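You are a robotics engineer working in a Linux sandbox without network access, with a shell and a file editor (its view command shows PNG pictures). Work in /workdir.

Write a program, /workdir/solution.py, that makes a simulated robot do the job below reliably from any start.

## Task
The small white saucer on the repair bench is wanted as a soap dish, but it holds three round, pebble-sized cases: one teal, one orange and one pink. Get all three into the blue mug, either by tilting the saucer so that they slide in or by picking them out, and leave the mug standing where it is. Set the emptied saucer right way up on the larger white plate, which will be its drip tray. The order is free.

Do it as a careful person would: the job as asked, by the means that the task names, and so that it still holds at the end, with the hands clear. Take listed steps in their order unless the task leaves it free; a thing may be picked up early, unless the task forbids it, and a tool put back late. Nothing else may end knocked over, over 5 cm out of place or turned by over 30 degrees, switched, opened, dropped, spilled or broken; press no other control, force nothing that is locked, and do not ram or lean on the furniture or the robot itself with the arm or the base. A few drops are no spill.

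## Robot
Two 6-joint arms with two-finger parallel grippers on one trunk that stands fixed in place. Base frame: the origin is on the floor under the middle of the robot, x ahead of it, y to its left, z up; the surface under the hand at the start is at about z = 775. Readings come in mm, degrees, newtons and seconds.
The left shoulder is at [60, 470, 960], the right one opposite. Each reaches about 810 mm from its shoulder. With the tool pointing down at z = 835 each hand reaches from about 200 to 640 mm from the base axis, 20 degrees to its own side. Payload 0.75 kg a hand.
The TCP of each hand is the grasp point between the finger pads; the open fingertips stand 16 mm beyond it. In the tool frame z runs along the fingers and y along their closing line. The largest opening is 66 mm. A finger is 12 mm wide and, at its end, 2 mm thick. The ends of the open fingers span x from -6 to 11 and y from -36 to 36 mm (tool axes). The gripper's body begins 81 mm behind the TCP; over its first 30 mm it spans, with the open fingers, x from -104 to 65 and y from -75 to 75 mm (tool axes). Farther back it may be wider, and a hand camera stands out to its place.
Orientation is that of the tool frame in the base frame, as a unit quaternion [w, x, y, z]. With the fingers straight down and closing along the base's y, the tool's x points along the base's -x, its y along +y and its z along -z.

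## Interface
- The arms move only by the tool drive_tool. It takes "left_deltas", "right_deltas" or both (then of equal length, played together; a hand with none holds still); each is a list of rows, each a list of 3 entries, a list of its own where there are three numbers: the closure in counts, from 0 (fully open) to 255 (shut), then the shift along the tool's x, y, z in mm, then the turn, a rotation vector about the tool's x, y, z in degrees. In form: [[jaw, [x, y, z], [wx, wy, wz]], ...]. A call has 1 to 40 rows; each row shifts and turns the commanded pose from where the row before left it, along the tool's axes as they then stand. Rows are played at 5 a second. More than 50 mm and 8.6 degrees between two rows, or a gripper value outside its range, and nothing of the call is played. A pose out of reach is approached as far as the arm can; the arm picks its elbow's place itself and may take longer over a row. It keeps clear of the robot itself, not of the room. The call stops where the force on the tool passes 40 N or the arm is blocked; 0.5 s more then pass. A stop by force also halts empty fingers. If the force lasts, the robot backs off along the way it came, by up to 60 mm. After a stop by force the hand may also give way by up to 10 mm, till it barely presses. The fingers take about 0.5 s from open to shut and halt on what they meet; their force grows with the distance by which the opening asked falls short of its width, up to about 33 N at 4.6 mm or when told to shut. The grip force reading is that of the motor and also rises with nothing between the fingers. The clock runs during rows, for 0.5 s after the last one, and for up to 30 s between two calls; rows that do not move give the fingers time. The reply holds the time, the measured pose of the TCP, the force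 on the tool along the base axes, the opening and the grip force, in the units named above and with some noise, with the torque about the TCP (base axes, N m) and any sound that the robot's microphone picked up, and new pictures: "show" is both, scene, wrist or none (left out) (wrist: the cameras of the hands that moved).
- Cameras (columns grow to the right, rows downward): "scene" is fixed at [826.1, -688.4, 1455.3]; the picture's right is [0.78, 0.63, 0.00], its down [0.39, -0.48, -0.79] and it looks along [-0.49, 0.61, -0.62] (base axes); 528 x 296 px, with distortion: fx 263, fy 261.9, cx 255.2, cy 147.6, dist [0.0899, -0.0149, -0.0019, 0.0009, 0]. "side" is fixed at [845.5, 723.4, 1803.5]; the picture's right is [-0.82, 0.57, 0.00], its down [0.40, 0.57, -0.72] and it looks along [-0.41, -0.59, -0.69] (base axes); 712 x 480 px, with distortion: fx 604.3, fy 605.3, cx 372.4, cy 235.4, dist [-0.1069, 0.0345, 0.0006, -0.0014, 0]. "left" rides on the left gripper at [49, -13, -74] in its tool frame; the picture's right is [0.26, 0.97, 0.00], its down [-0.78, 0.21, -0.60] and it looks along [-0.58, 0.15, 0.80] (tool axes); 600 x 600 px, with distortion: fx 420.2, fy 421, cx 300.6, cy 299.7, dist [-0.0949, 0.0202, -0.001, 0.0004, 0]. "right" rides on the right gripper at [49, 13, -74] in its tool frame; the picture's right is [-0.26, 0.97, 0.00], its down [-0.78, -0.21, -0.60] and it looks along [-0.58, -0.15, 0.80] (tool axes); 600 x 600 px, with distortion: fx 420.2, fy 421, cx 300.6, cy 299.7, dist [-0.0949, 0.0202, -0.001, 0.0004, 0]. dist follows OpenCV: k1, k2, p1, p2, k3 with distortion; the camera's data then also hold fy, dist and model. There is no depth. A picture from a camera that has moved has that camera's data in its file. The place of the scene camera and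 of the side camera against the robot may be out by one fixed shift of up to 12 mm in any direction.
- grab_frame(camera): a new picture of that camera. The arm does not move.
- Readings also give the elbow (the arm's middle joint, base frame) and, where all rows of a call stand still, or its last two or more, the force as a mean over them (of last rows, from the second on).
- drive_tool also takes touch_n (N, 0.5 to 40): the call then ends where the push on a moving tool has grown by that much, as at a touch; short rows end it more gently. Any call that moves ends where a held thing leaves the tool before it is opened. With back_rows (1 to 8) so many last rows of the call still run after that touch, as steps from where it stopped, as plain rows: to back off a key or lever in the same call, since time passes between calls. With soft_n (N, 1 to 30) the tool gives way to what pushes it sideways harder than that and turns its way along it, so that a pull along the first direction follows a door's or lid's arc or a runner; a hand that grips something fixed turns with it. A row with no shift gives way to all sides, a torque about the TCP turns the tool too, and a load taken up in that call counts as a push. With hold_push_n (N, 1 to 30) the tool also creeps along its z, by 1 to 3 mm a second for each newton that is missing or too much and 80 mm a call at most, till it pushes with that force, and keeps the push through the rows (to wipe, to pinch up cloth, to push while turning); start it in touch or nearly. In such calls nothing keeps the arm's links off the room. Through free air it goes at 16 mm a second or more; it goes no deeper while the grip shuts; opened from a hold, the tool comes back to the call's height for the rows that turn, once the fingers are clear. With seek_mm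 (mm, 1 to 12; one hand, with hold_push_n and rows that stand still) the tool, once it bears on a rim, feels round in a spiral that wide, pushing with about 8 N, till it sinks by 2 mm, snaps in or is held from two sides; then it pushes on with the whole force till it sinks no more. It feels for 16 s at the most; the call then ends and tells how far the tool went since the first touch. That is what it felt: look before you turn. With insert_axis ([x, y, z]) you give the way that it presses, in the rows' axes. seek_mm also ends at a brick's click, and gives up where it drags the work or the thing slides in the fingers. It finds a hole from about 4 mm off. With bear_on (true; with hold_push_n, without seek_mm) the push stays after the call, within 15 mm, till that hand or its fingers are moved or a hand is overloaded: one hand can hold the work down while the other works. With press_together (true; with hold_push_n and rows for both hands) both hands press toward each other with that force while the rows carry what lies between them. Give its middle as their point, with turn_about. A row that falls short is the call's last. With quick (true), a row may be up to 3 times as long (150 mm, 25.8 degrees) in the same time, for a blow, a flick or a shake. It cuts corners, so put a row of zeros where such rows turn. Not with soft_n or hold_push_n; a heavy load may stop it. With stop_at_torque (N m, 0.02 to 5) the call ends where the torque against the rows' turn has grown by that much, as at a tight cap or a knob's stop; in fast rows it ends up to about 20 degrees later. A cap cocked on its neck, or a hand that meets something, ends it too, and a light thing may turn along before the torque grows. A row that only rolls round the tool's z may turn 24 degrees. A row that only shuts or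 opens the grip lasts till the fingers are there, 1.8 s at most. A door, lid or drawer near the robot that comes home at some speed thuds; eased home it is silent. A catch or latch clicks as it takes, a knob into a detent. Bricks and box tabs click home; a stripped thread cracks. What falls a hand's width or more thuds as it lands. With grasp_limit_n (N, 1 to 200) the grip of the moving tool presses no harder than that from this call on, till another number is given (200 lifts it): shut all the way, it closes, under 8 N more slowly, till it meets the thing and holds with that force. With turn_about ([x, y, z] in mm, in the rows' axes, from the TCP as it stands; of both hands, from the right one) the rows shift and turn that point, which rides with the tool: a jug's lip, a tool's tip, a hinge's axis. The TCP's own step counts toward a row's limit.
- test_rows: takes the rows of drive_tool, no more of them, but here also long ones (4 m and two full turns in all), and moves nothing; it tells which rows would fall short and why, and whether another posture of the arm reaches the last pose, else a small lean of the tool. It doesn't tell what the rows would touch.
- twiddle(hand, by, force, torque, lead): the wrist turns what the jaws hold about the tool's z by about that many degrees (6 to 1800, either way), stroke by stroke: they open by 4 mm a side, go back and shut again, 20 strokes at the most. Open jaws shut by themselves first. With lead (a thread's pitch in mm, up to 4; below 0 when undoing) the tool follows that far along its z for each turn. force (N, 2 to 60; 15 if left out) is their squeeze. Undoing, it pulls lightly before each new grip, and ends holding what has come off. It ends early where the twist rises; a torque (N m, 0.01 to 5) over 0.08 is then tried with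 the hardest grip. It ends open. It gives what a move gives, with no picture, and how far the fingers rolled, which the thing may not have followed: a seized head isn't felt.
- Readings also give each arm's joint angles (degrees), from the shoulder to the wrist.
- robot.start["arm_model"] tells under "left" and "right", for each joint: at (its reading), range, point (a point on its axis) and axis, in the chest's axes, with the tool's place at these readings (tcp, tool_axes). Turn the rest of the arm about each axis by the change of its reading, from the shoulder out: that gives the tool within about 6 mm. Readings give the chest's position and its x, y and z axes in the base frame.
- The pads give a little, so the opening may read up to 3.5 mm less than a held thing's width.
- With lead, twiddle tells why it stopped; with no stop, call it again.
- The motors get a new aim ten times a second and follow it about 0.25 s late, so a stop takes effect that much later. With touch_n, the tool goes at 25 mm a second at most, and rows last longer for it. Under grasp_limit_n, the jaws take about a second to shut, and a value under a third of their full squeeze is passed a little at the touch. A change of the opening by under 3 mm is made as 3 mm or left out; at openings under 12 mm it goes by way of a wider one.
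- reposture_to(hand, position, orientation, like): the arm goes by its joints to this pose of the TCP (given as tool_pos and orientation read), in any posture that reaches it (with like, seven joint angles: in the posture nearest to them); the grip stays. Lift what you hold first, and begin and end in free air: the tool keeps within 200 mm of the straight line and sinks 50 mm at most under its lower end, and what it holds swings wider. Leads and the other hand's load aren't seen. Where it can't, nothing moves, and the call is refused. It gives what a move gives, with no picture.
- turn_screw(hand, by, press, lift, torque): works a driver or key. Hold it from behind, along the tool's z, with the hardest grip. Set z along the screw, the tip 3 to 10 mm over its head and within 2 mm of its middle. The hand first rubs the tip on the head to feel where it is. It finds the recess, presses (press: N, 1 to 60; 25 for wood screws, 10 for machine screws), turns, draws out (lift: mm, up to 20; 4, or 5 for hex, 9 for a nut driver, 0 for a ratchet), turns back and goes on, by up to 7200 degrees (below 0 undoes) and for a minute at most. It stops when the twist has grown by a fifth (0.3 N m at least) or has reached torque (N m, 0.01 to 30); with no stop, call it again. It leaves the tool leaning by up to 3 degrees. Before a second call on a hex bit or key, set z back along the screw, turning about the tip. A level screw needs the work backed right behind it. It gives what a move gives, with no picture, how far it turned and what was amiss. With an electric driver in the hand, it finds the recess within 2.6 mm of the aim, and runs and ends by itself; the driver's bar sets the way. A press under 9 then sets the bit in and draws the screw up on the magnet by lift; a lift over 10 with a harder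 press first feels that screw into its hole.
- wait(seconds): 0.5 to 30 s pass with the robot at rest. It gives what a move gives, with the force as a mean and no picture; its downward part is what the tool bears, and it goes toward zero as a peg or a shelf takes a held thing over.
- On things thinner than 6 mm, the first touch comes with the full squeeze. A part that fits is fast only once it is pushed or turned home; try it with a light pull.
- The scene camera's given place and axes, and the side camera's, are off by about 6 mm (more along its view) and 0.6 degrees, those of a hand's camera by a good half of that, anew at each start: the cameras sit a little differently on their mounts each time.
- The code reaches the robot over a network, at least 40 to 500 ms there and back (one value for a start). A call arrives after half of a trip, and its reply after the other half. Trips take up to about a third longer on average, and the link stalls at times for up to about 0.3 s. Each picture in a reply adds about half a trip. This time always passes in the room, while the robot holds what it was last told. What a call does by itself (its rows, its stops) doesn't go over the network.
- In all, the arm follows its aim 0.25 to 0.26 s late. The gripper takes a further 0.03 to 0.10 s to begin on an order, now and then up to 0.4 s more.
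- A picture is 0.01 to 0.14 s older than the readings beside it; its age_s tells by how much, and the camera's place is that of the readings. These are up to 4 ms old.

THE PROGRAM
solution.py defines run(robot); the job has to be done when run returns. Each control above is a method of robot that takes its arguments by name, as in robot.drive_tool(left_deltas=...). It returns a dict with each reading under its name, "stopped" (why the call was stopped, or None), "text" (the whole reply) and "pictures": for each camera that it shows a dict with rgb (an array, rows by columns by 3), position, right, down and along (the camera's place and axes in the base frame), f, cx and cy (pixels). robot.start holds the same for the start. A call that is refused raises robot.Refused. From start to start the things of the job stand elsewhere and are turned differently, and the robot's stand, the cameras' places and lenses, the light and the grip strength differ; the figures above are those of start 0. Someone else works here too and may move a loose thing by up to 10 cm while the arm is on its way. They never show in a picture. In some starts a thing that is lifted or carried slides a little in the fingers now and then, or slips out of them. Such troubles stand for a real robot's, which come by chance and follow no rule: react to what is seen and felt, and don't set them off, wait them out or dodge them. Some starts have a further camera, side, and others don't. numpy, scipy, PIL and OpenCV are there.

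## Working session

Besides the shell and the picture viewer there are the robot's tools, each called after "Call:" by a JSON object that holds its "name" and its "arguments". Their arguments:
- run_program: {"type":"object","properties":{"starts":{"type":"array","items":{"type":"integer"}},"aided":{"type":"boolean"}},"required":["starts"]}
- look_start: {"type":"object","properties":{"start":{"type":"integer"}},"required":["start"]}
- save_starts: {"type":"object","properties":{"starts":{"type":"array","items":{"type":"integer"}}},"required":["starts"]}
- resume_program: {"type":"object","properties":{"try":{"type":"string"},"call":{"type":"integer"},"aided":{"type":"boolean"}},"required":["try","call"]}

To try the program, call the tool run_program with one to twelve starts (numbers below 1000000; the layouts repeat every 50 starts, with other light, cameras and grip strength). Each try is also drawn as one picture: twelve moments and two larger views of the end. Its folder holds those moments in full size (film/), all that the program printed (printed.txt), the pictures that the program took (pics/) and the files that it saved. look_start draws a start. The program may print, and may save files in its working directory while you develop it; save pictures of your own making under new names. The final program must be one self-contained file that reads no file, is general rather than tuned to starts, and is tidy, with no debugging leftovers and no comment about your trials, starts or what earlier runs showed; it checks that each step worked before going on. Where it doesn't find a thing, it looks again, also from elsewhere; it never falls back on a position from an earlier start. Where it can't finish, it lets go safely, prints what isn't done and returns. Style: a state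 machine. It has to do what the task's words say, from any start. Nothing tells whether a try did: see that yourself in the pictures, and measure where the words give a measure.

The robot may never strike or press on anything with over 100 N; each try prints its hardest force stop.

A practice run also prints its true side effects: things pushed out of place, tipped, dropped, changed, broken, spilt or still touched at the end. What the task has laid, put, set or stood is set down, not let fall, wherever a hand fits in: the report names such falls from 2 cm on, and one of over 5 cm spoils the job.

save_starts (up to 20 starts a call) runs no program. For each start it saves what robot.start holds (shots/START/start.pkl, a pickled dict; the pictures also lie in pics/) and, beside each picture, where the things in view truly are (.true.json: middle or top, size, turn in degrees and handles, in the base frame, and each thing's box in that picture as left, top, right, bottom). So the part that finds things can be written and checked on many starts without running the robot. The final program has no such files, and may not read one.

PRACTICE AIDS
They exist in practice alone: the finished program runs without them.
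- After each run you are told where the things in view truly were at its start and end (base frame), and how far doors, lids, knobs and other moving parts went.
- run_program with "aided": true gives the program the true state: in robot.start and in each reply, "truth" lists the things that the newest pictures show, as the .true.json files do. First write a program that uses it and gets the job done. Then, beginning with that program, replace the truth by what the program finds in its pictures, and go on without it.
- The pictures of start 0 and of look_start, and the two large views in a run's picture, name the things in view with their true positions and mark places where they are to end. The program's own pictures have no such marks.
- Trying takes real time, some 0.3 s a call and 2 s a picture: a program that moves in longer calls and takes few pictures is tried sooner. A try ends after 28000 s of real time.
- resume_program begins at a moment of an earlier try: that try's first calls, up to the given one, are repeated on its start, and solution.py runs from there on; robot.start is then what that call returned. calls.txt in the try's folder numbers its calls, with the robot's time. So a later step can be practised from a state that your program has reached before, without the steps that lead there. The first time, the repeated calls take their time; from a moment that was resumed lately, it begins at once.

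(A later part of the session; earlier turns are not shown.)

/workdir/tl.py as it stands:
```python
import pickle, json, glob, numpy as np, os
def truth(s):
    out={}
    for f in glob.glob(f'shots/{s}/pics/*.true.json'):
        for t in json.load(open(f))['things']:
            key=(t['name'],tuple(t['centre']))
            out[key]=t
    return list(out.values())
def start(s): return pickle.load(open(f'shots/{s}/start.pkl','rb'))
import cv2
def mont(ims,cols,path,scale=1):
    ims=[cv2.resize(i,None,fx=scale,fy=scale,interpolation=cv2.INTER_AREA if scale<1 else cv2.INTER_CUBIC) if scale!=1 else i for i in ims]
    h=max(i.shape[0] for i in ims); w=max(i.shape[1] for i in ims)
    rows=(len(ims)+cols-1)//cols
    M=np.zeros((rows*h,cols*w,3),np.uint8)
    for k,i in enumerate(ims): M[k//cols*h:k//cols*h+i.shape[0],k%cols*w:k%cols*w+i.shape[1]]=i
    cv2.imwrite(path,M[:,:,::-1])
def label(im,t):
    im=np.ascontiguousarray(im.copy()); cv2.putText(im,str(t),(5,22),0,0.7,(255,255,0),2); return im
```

```bash
cd /workdir; cat plan0.py; cat calib.py; cat t_coarse.py
```

```text
import numpy as np, itertools
from tl import *
from scipy.spatial.transform import Rotation as Rot
def rv(v): return Rot.from_rotvec(np.radians(v)).as_matrix()
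DOWN=np.diag([-1.,1,-1])
def ori(az,tilt,roll=0): return rv([0,0,az])@rv([0,-tilt,0])@DOWN@rv([0,0,roll])
SH={'left':np.array([60,470,960.]),'right':np.array([60,-470,960.])}
def box(x,y,z,d=12):
    g=[np.linspace(a,b,max(2,int(abs(b-a)/d)+1)) for a,b in(x,y,z)]
    return np.array(np.meshgrid(*g)).reshape(3,-1).T
def fingers(w):
    P=[]
    for L in (0,4,8,12,18,25,35,45,57,70,97):
        l=min(L,68); k=min(L,60)
        for x in np.linspace(-3-.38*l,7+.3*l+(6 if L>50 else 0),4):
            for y in (w/2+.1*k,w/2+1.3+.47*k):
                P+=[(x,y,16-L),(x,-y,16-L)]
    return np.array(P)
def body(h):
    s=-1 if h=='left' else 1
    return np.vstack([box((-25,25),(-75,75),(-111,-81),25),box((25,65),(13*s-14,13*s+14),(-98,-74),20),box((-104,-55),(-25,25),(-140,-92),25),box((-30,30),(-35,35),(-220,-111),30)])
def cyl(P,c,r,top):
    a=np.hypot(P[...,0]-c[0],P[...,1]-c[1])-r; b=P[...,2]-top
    return np.where((a>0)&(b>0),np.hypot(a,b),np.maximum(a,b))
def cands(h,c,others,S,M,w=48):
    out=[]; F=fingers(w); B=body(h)
    rad=np.degrees(np.arctan2(*(c-SH[h])[1::-1]))
    for tilt in (0,10,20,25,30,35,40,45,50):
        for d in range(-180,180,10):
            for roll in (0,180):
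                if tilt==0 and roll: continue
                if tilt>0 and abs(d)>90: continue
                R=ori(rad+d,tilt,roll)
                tip=c+[0,0,-3]+R[:,2]*0; tcp=tip-R@[2,0,16-4]; tcp[2]=c[2]-4-(R@[2,0,16])[2]
                W=tcp-200*R[:,2]
                reach=max(np.linalg.norm(W-SH[h]),np.linalg.norm(W+[0,0,30]-SH[h]))
                if reach>594: continue
                Pf=F@R.T+tcp; Pb=B@R.T+tcp
                cn=min([cyl(Pf,o,18,846).min() for o in others]+[30])
                r=np.hypot(*(Pb-S)[:,:2].T); cs=cyl(Pb,S,75,846).min()
                cm=min(cyl(np.vstack([Pf,Pb]),M,39,870).min(),cyl(np.vstack([Pf,Pb]),M,78,862).min())
                sc=min(cn/6,cs/15,cm/20,1)-tilt/200
                out.append((sc,h,tilt,d,roll,round(reach),round(cn,1),round(cs),round(cm)))
    return max(out) if out else (-9,h)
for s in range(30):
    T=truth(s); S=np.array([t['centre'] for t in T if t['name']=='saucer'][0])
    m=[t for t in T if t['name']=='mug'][0]; y=np.radians(m['yaw']); M=np.array(m['centre'])-18.3*np.array([np.cos(y),np.sin(y),0])
    C={'teal':S+[0,-21,6],'orange':S+[20,12,6],'pink':S+[-20,12,6]}
    memo={}
    def best(h,n,rest):
        k=(h,n,frozenset(rest))
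        if k not in memo: memo[k]=cands(h,C[n],[C[o] for o in rest],S,M)
        return memo[k]
    res=[]
    for order in itertools.permutations(C):
        b=[best('left',n,order[i+1:]) for i,n in enumerate(order)]
        res.append((min(x[0] for x in b),order,b))
    r=max(res)
    print(s,S[:2],M[:2].round(),'Dmug',round(np.linalg.norm((M-SH['left'])[:2])),round(r[0],2),[(n,)+tuple(float(v) for v in x[2:]) for n,x in zip(r[1],r[2])])
    if r[0]<.5:
        res=[]
        for order in itertools.permutations(C):
            b=[max(best('left',n,order[i+1:]),(lambda x:(x[0]-.25,)+x[1:])(best('right',n,order[i+1:]))) for i,n in enumerate(order)]
            res.append((min(x[0] for x in b),order,b))
        r=max(res); print('      both',round(r[0],2),[(n,x[1])+tuple(float(v) for v in x[2:]) for n,x in zip(r[1],r[2])])
import numpy as np, cv2, pickle, sys
from scipy.optimize import least_squares
from scipy.ndimage import map_coordinates, gaussian_filter
from scipy.spatial.transform import Rotation as Rot
from tl import mont,label
np.set_printoptions(precision=1,suppress=True,linewidth=200)
def quat2R(q): return Rot.from_quat([q[1],q[2],q[3],q[0]]).as_matrix()
def rv(v): return Rot.from_rotvec(np.radians(v)).as_matrix()
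def lg(R): return np.degrees(Rot.from_matrix(R).as_rotvec())
def camR(p):
    R=np.array([p['right'],p['down'],p['along']]).T
    U,_,V=np.linalg.svd(R); return U@V
def proj(p,X,pos,R):
    c=(np.atleast_2d(X)-pos)@R; z=np.maximum(c[:,2],1)
    x,y=c[:,0]/z,c[:,1]/z; k1,k2,p1,p2,k3=p['dist']; r2=x*x+y*y
    g=1+k1*r2+k2*r2**2+k3*r2**3
    u=np.c_[p['f']*(x*g+2*p1*x*y+p2*(r2+2*x*x))+p['cx'],p['fy']*(y*g+p1*(r2+2*y*y)+2*p2*x*y)+p['cy']]
    u[(r2>2)|(c[:,2]<5)]=-1e3
    return u
def circ(c,r,n=90):
    a=np.arange(n)*2*np.pi/n; return np.array(c)+r*np.c_[np.cos(a),np.sin(a),0*a]
def blobs(rgb):
    hsv=cv2.cvtColor(cv2.GaussianBlur(rgb,(0,0),1),cv2.COLOR_RGB2HSV); H,S,V=[hsv[...,i].astype(int) for i in range(3)]
    return {'teal':(H>80)&(H<98)&(S>90)&(V>50),'orange':(H>7)&(H<22)&(S>130)&(V>90),'pink':(H>155)&(H<176)&(S>50)&(V>90)}
def fitpose(p,truth,init=None,vis=None):
    rgb=p['rgb']; pos0=np.array(p['position']); R0=camR(p)
    T={}
    for t in truth: T.setdefault(t['name'],[]).append(np.array(t['centre']))
    C=[]
    for c in T.get('saucer',[]): C.append(('w',circ([c[0],c[1],839.3],74.6,120)))
    for c in T.get('side plate',[]): C.append(('w',circ([c[0],c[1],794],99.3,120)))
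    for t in truth:
        if t['name']=='mug':
            y=np.radians(t['yaw']); c=np.array(t['centre'][:2])-18.3*np.array([np.cos(y),np.sin(y)])
            C.append(('m',circ([c[0],c[1],869.5],37.0,60)))
    g=gaussian_filter(rgb.min(axis=2).astype(float),0.8)
    def pose(x): return pos0+x[:3],rv(x[3:])@R0
    def score(x):
        pos,R=pose(x); s=0
        for k,X in C:
            u=proj(p,X,pos,R); t=np.roll(u,-1,0)-np.roll(u,1,0); n=np.c_[t[:,1],-t[:,0]]; n/=np.linalg.norm(n,axis=1)[:,None]+1e-9
            n*=np.sign(np.sum(n*(u-u.mean(0))))
        return s
    x=np.zeros(6) if init is None else init.copy()
    for w in (60,40,25,15,8,5,3,3):
        pos,R=pose(x); obs=[]
        for k,X in C:
            u=proj(p,X,pos,R); t=np.roll(u,-1,0)-np.roll(u,1,0); n=np.c_[t[:,1],-t[:,0]]; n/=np.linalg.norm(n,axis=1)[:,None]+1e-9
            cc=X.mean(0); uo=proj(p,cc+(X-cc)*1.02,pos,R); n*=np.sign(np.sum(n*(uo-u),axis=1))[:,None]
            s=np.arange(-w,w+.01,.5); P=u[:,None]+s[None,:,None]*n[:,None]
            v=map_coordinates(g,[P[...,1],P[...,0]],order=1,cval=np.nan)
            d=np.nan_to_num(v[:,:-2]-v[:,2:],nan=0); i=d.argmax(1); ok=(d.max(1)>12)&(i>0)&(i<d.shape[1]-1)
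            for j in np.where(ok)[0]:
                a,b,c=d[j,i[j]-1:i[j]+2]; off=.5*(a-c)/(a-2*b+c-1e-9)
                obs.append((X[j],u[j]+n[j]*(s[i[j]+1]+.5*off),n[j]))
        if len(obs)<10: return None
        X,U,N=map(np.array,zip(*obs))
        def res(x):
            return np.r_[np.sum((proj(p,X,*pose(x))-U)*N,1),x[:3]/60,x[3:]/15]
        r=least_squares(res,x,loss='cauchy',f_scale=max(w/8,.6)); x=r.x
    e=np.abs(res(x)[:-6])
    if vis is not None:
        im=rgb.copy()
        for k,X in C:
            for q in proj(p,X,*pose(x)): cv2.circle(im,(int(round(q[0])),int(round(q[1]))),1,(255,0,0),-1)
        for c in T.get('earplug case',[]):
            for q in proj(p,circ([c[0],c[1],845.5],17.7,24),*pose(x)): cv2.circle(im,(int(round(q[0])),int(round(q[1]))),1,(0,0,0),-1)
        vis.append(im)
    return x,pose(x),np.mean(e<1),len(e)
if __name__=='__main__':
    L=pickle.load(open(sys.argv[1]+'/log.pkl','rb')); vis=[]
    allT={}
    for t,h,pc,Rc,r in L:
        for th in r.get('truth',[]): allT[(th['name'],tuple(th['centre']))]=th
    for t,h,pc,Rc,r in L:
        if h not in r['pictures']: continue
        p=r['pictures'][h]; f=fitpose(p,list(allT.values()),vis=vis)
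        if f is None: print(t,'none'); continue
        x,(pos,R),inl,n=f
        pt=np.array(r[h+'_tool_pos']); Rt=quat2R(r[h+'_orientation'])
        dR=rv(x[3:]); tcp=pos+dR@(pt-p['position'])
        print(f'{t:8s}',h,'dcam',x[:3],'rot',x[3:],'rot(tool)',Rt.T@x[3:],'dTCP',tcp-pt,'tool',Rt.T@(tcp-pt),f'inl {inl:.2f} {n}',np.array(r[h+'_joint angles']))
    mont(vis,5,'v/a.png',.6)
import sys,time; sys.path.insert(0,'src')
from a_vision import *
from tl import *
np.set_printoptions(precision=1,suppress=True,linewidth=200)
def tops(T):
    o={}
    for t in T:
        c=np.array(t['centre'])
        if t['name']=='saucer': o['saucer']=at_height(c,t['foot_top_z'][1])
        if t['name']=='side plate': o['plate']=at_height(c,t['foot_top_z'][1])
        if t['name']=='mug': o['mug']=at_height(c-18.6*heading(t['yaw']),t['foot_top_z'][1])
    return o
if __name__=='__main__':
  for s in range(30):
    st=start(s); T=tops(truth(s))
    for c in sys.argv[1:]:
        v=View(st['pictures'][c]); line=f'{s:2d} {c:5s}'
        for n,sh in(('saucer',SAUCER),('plate',PLATE),('mug',MUG)):
            fs=[fit_shape(v,sh,g,slack=10) for g in ring_candidates(v,sh,T[n][2])]
            good=[f for f in fs if apart(f.top,T[n])<35]; bad=[f for f in fs if apart(f.top,T[n])>=35]
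            line+=f' | {n[0]} '
            if good: f=max(good,key=lambda f:f.matched*f.seen); line+=f'{f.matched:.2f} {f.seen:.2f} {f.top-T[n]}'
            else: line+='MISS'
            if bad: f=max(bad,key=lambda f:f.matched*f.seen); line+=f' (bad {f.matched*f.seen:.2f} dz{f.top[2]-T[n][2]:.0f})'
        print(line)
```

View /workdir/start0/pics/000_side.png

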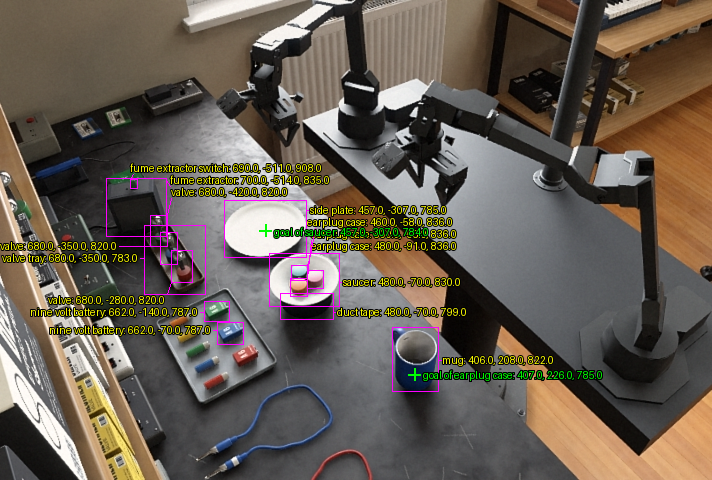

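```bash
cd /workdir; cat runs/004_start0/printed.txt | cut -c1-220 | head -50; ls runs/004_start0 runs/004_start0/pics; python3 -c "
from tl import *
for t in truth(0): print(t)
s=start(0); print(s.keys()); print(s['arm_model']['left'])"
```

```text
p0           t=1.9 right cmd [ 420.  -322.2  935. ] err [3.2 2.5 5.2] rot [ 0.5 -0.7 -0.1] q [ 22.4   9.7   0.  100.9   0.2  68.6   0.1] F [0.6 1.4 6.4] w 66.0 0.0 None
p1           t=4.0 right cmd [ 415.4 -324.1  830. ] err [3.5 2.5 6.4] rot [ 0.5 -0.7 -0.1] q [ 22.3  18.6   0.  110.4   0.3  50.2  -0.1] F [2.5 2.  5.7] w 66.0 0.1 None
jaw40        t=6.0 right cmd [ 415.4 -324.1  830. ] err [2.7 2.  5. ] rot [ 0.4 -0.5 -0.2] q [ 22.3  18.9   0.  110.4   0.3  50.1  -0.1] F [-3.2 -2.6  2.5] w 55.9 0.1 None
jaw80        t=8.0 right cmd [ 415.4 -324.1  830. ] err [2.5 2.1 4.7] rot [ 0.6 -0.5 -0.2] q [ 22.3  18.9   0.  110.5   0.4  50.1  -0.1] F [2.3 1.6 5.1] w 45.1 0.1 None
jaw120       t=10.0 right cmd [ 415.4 -324.1  830. ] err [2.6 1.5 3.7] rot [ 0.4 -0.6 -0.3] q [ 22.3  18.9   0.  110.7   0.1  49.8   0.2] F [-0.8 -0.9  3. ] w 35.0 0.1 None
jaw160       t=12.0 right cmd [ 415.4 -324.1  830. ] err [2.4 1.6 3.4] rot [ 0.3 -0.5  0.1] q [ 22.3  18.9   0.  110.7   0.2  49.8  -0.2] F [-3.  -0.7  2.4] w 25.1 0.1 None
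jaw200       t=13.9 right cmd [ 415.4 -324.1  830. ] err [2.2 1.8 3.2] rot [ 0.4 -0.5  0.1] q [ 22.3  19.    0.  110.7   0.3  49.8  -0.2] F [-1.7 -0.1  2.7] w 14.0 0.1 None
jaw240       t=16.0 right cmd [ 415.4 -324.1  830. ] err [1.8 1.9 3.2] rot [ 0.6 -0.5  0.1] q [ 22.3  19.    0.  110.7   0.3  49.8  -0.3] F [-2.1 -0.5  1.4] w 3.9 0.1 None
jaw0         t=18.4 right cmd [ 415.4 -324.1  830. ] err [1.7 1.6 3. ] rot [ 0.3 -0.4 -0.1] q [ 22.3  19.    0.  110.7   0.3  49.8  -0.1] F [-3.1 -0.3  1.3] w 66.0 0.0 None
up           t=20.8 right cmd [ 420.  -322.2  985. ] err [ -1.8   0.1 -11.8] rot [-0.4  1.7 -0.1] q [22.3  8.4  0.  96.   0.2 77.2 -0.1] F [ 0.3  0.5 -8.5] w 66.0 0.1 None
lpose        t=23.9 left cmd [ 342.5   49.3 1050. ] err [ 1.1 -2.  -8.9] rot [0.8 1.  0.1] q [ 56.6   1.2   0.  107.6  -3.5  18.5   4.4] F [  8.1 -15.9   1.2] w 66.0 0.2 None
g125         t=27.5 right cmd [ 440.  -90. 1000.] err [ 0.4 -3.8  2.6] rot [ 0.1 -0.3 -0.4] q [ 44.7  40.    0.   40.3  -0.2  99.5 -79.9] F [-19.5 -20.4  -9.9] w 36.1 0.2 None
Traceback (most recent call last):
  File "solution.py", line 55, in run
    L.last=robot.grab_frame(camera='left'); L.note(f'see{a}')
                                            ~~~~~~^^^^^^^^^^^
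  File "solution.py", line 36, in note
    pm,Rm=s.meas(); L=s.last;h=s.h
          ~~~~~~^^
  File "solution.py", line 18, in meas
    def meas(s): return np.array(s.last[s.h+'_tool_pos']),quat2R(s.last[s.h+'_orientation'])
                                 ~~~~~~^^^^^^^^^^^^^^^^^
KeyError: 'left_tool_pos'
runs/004_start0:
calls.txt
film
film.png
log.pkl
pics
printed.txt
solution.py

runs/004_start0/pics:
000_left.json
000_left.png
000_right.json
000_right.png
000_scene.json
000_scene.png
000_side.json
000_side.png
001_right.json
001_right.png
002_right.json
002_right.png
003_right.json
003_right.png
005_right.json
005_right.png
006_right.json
006_right.png
007_right.json
007_right.png
009_right.json
009_right.png
010_right.json
010_right.png
011_right.json
011_right.png
017_left.json
017_left.png
{'name': 'earplug case', 'centre': [480.0, -91.0, 836.0], 'size': [36.0, 36.0, 20.0], 'yaw': -90.0, 'tilt': 0, 'foot_top_z': [826.0, 846.0]}
{'name': 'mug', 'centre': [406.0, 208.0, 822.0], 'size': [116.0, 78.0, 95.0], 'yaw': -94.0, 'tilt': 0, 'foot_top_z': [775.0, 870.0], 'handles': [[402.0, 155.0, 830.0]], 'box': [329, 226, 439, 346]}
{'name': 'earplug case', 'centre': [500.0, -58.0, 836.0], 'size': [36.0, 36.0, 20.0], 'yaw': -90.0, 'tilt': 0, 'foot_top_z': [826.0, 846.0]}
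{'name': 'earplug case', 'centre': [460.0, -58.0, 836.0], 'size': [36.0, 36.0, 20.0], 'yaw': -90.0, 'tilt': 0, 'foot_top_z': [826.0, 846.0]}
{'name': 'saucer', 'centre': [480.0, -70.0, 830.0], 'size': [150.0, 148.0, 20.0], 'yaw': -90.0, 'tilt': 0, 'foot_top_z': [820.0, 840.0], 'box': [95, 257, 158, 350]}
{'name': 'side plate', 'centre': [457.0, -307.0, 785.0], 'size': [200.0, 197.0, 20.0], 'yaw': -71.0, 'tilt': 0, 'foot_top_z': [775.0, 795.0]}
{'name': 'duct tape', 'centre': [480.0, -70.0, 799.0], 'size': [115.0, 115.0, 48.0], 'yaw': -90.0, 'tilt': 0, 'foot_top_z': [775.0, 823.0], 'box': [142, 239, 158, 280]}
{'name': 'valve', 'centre': [680.0, -280.0, 820.0], 'size': [32.0, 32.0, 83.0], 'yaw': -90.0, 'tilt': 0, 'foot_top_z': [779.0, 862.0]}
{'name': 'valve', 'centre': [680.0, -350.0, 820.0], 'size': [32.0, 32.0, 83.0], 'yaw': -90.0, 'tilt': 0, 'foot_top_z': [779.0, 862.0]}
{'name': 'valve', 'centre': [680.0, -420.0, 820.0], 'size': [32.0, 32.0, 83.0], 'yaw': -90.0, 'tilt': 0, 'foot_top_z': [779.0, 862.0]}
{'name': 'fume extractor switch', 'centre': [690.0, -511.0, 908.0], 'handles': [[690.0, -512.0, 912.0]], 'moves': 'turns', 'axis': [-0.94, 0.34, 0.0], 'pivot': [692.0, -508.0, 897.0], 'now': -0.0, 'shut_open': [0.0, 36.0]}
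{'name': 'valve tray', 'centre': [680.0, -350.0, 783.0], 'size': [220.0, 70.0, 16.0], 'yaw': -90.0, 'tilt': 0, 'foot_top_z': [775.0, 791.0]}
{'name': 'nine volt battery', 'centre': [662.0, -140.0, 787.0], 'size': [26.0, 17.0, 48.0], 'yaw': -90.0, 'tilt': 90, 'foot_top_z': [779.0, 796.0]}
{'name': 'nine volt battery', 'centre': [662.0, -70.0, 787.0], 'size': [26.0, 17.0, 48.0], 'yaw': -90.0, 'tilt': 90, 'foot_top_z': [779.0, 796.0], 'box': [86, 367, 111, 403]}
{'name': 'fume extractor', 'centre': [700.0, -514.0, 835.0], 'size': [110.0, 60.0, 120.0], 'yaw': -20.0, 'tilt': 0, 'foot_top_z': [775.0, 895.0]}
dict_keys(['stopped', 'text', 'time', 'left_tool_pos', 'left_orientation', 'left_force', 'left_moment', 'left_width', 'left_finger_force', 'left_joint angles', 'left_elbow', 'right_tool_pos', 'right_orientation', 'right_force', 'right_moment', 'right_width', 'right_finger_force', 'right_joint angles', 'right_elbow', 'chest position', 'chest axes', 'pictures', 'arm_model'])
{'at': [60.63, 19.52, 0.0, 57.59, 0.06, 103.6, 60.54], 'range': [[-175.0, 175.0], [-104.0, 70.0], [0.0, 0.0], [2.0, 178.0], [-175.0, 175.0], [-105.0, 126.0], [-175.0, 175.0]], 'point': [[60.0, 470.0, -48.0], [60.0, 470.0, 0.0], [60.0, 470.0, 0.0], [136.7, 333.7, 262.8], [232.3, 163.8, 307.4], [280.1, 78.8, 329.7], [279.4, 79.9, 225.0]], 'axis': [[0.0, 0.0, -1.0], [0.8715, 0.4904, 0.0], [0.0, 0.0, 0.0], [0.8715, 0.4904, 0.0], [-0.4781, 0.8495, -0.223], [0.8716, 0.4902, -0.0011], [0.0071, -0.0104, 0.9999]], 'slides': [False, False, False, False, False, False, False], 'tcp': [278.8, 80.9, 130.0], 'tool_axes': [[-1.0, 0.001, 0.0063], [0.0011, 0.9999, 0.0104], [-0.0063, 0.0104, -0.9999]]}
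```

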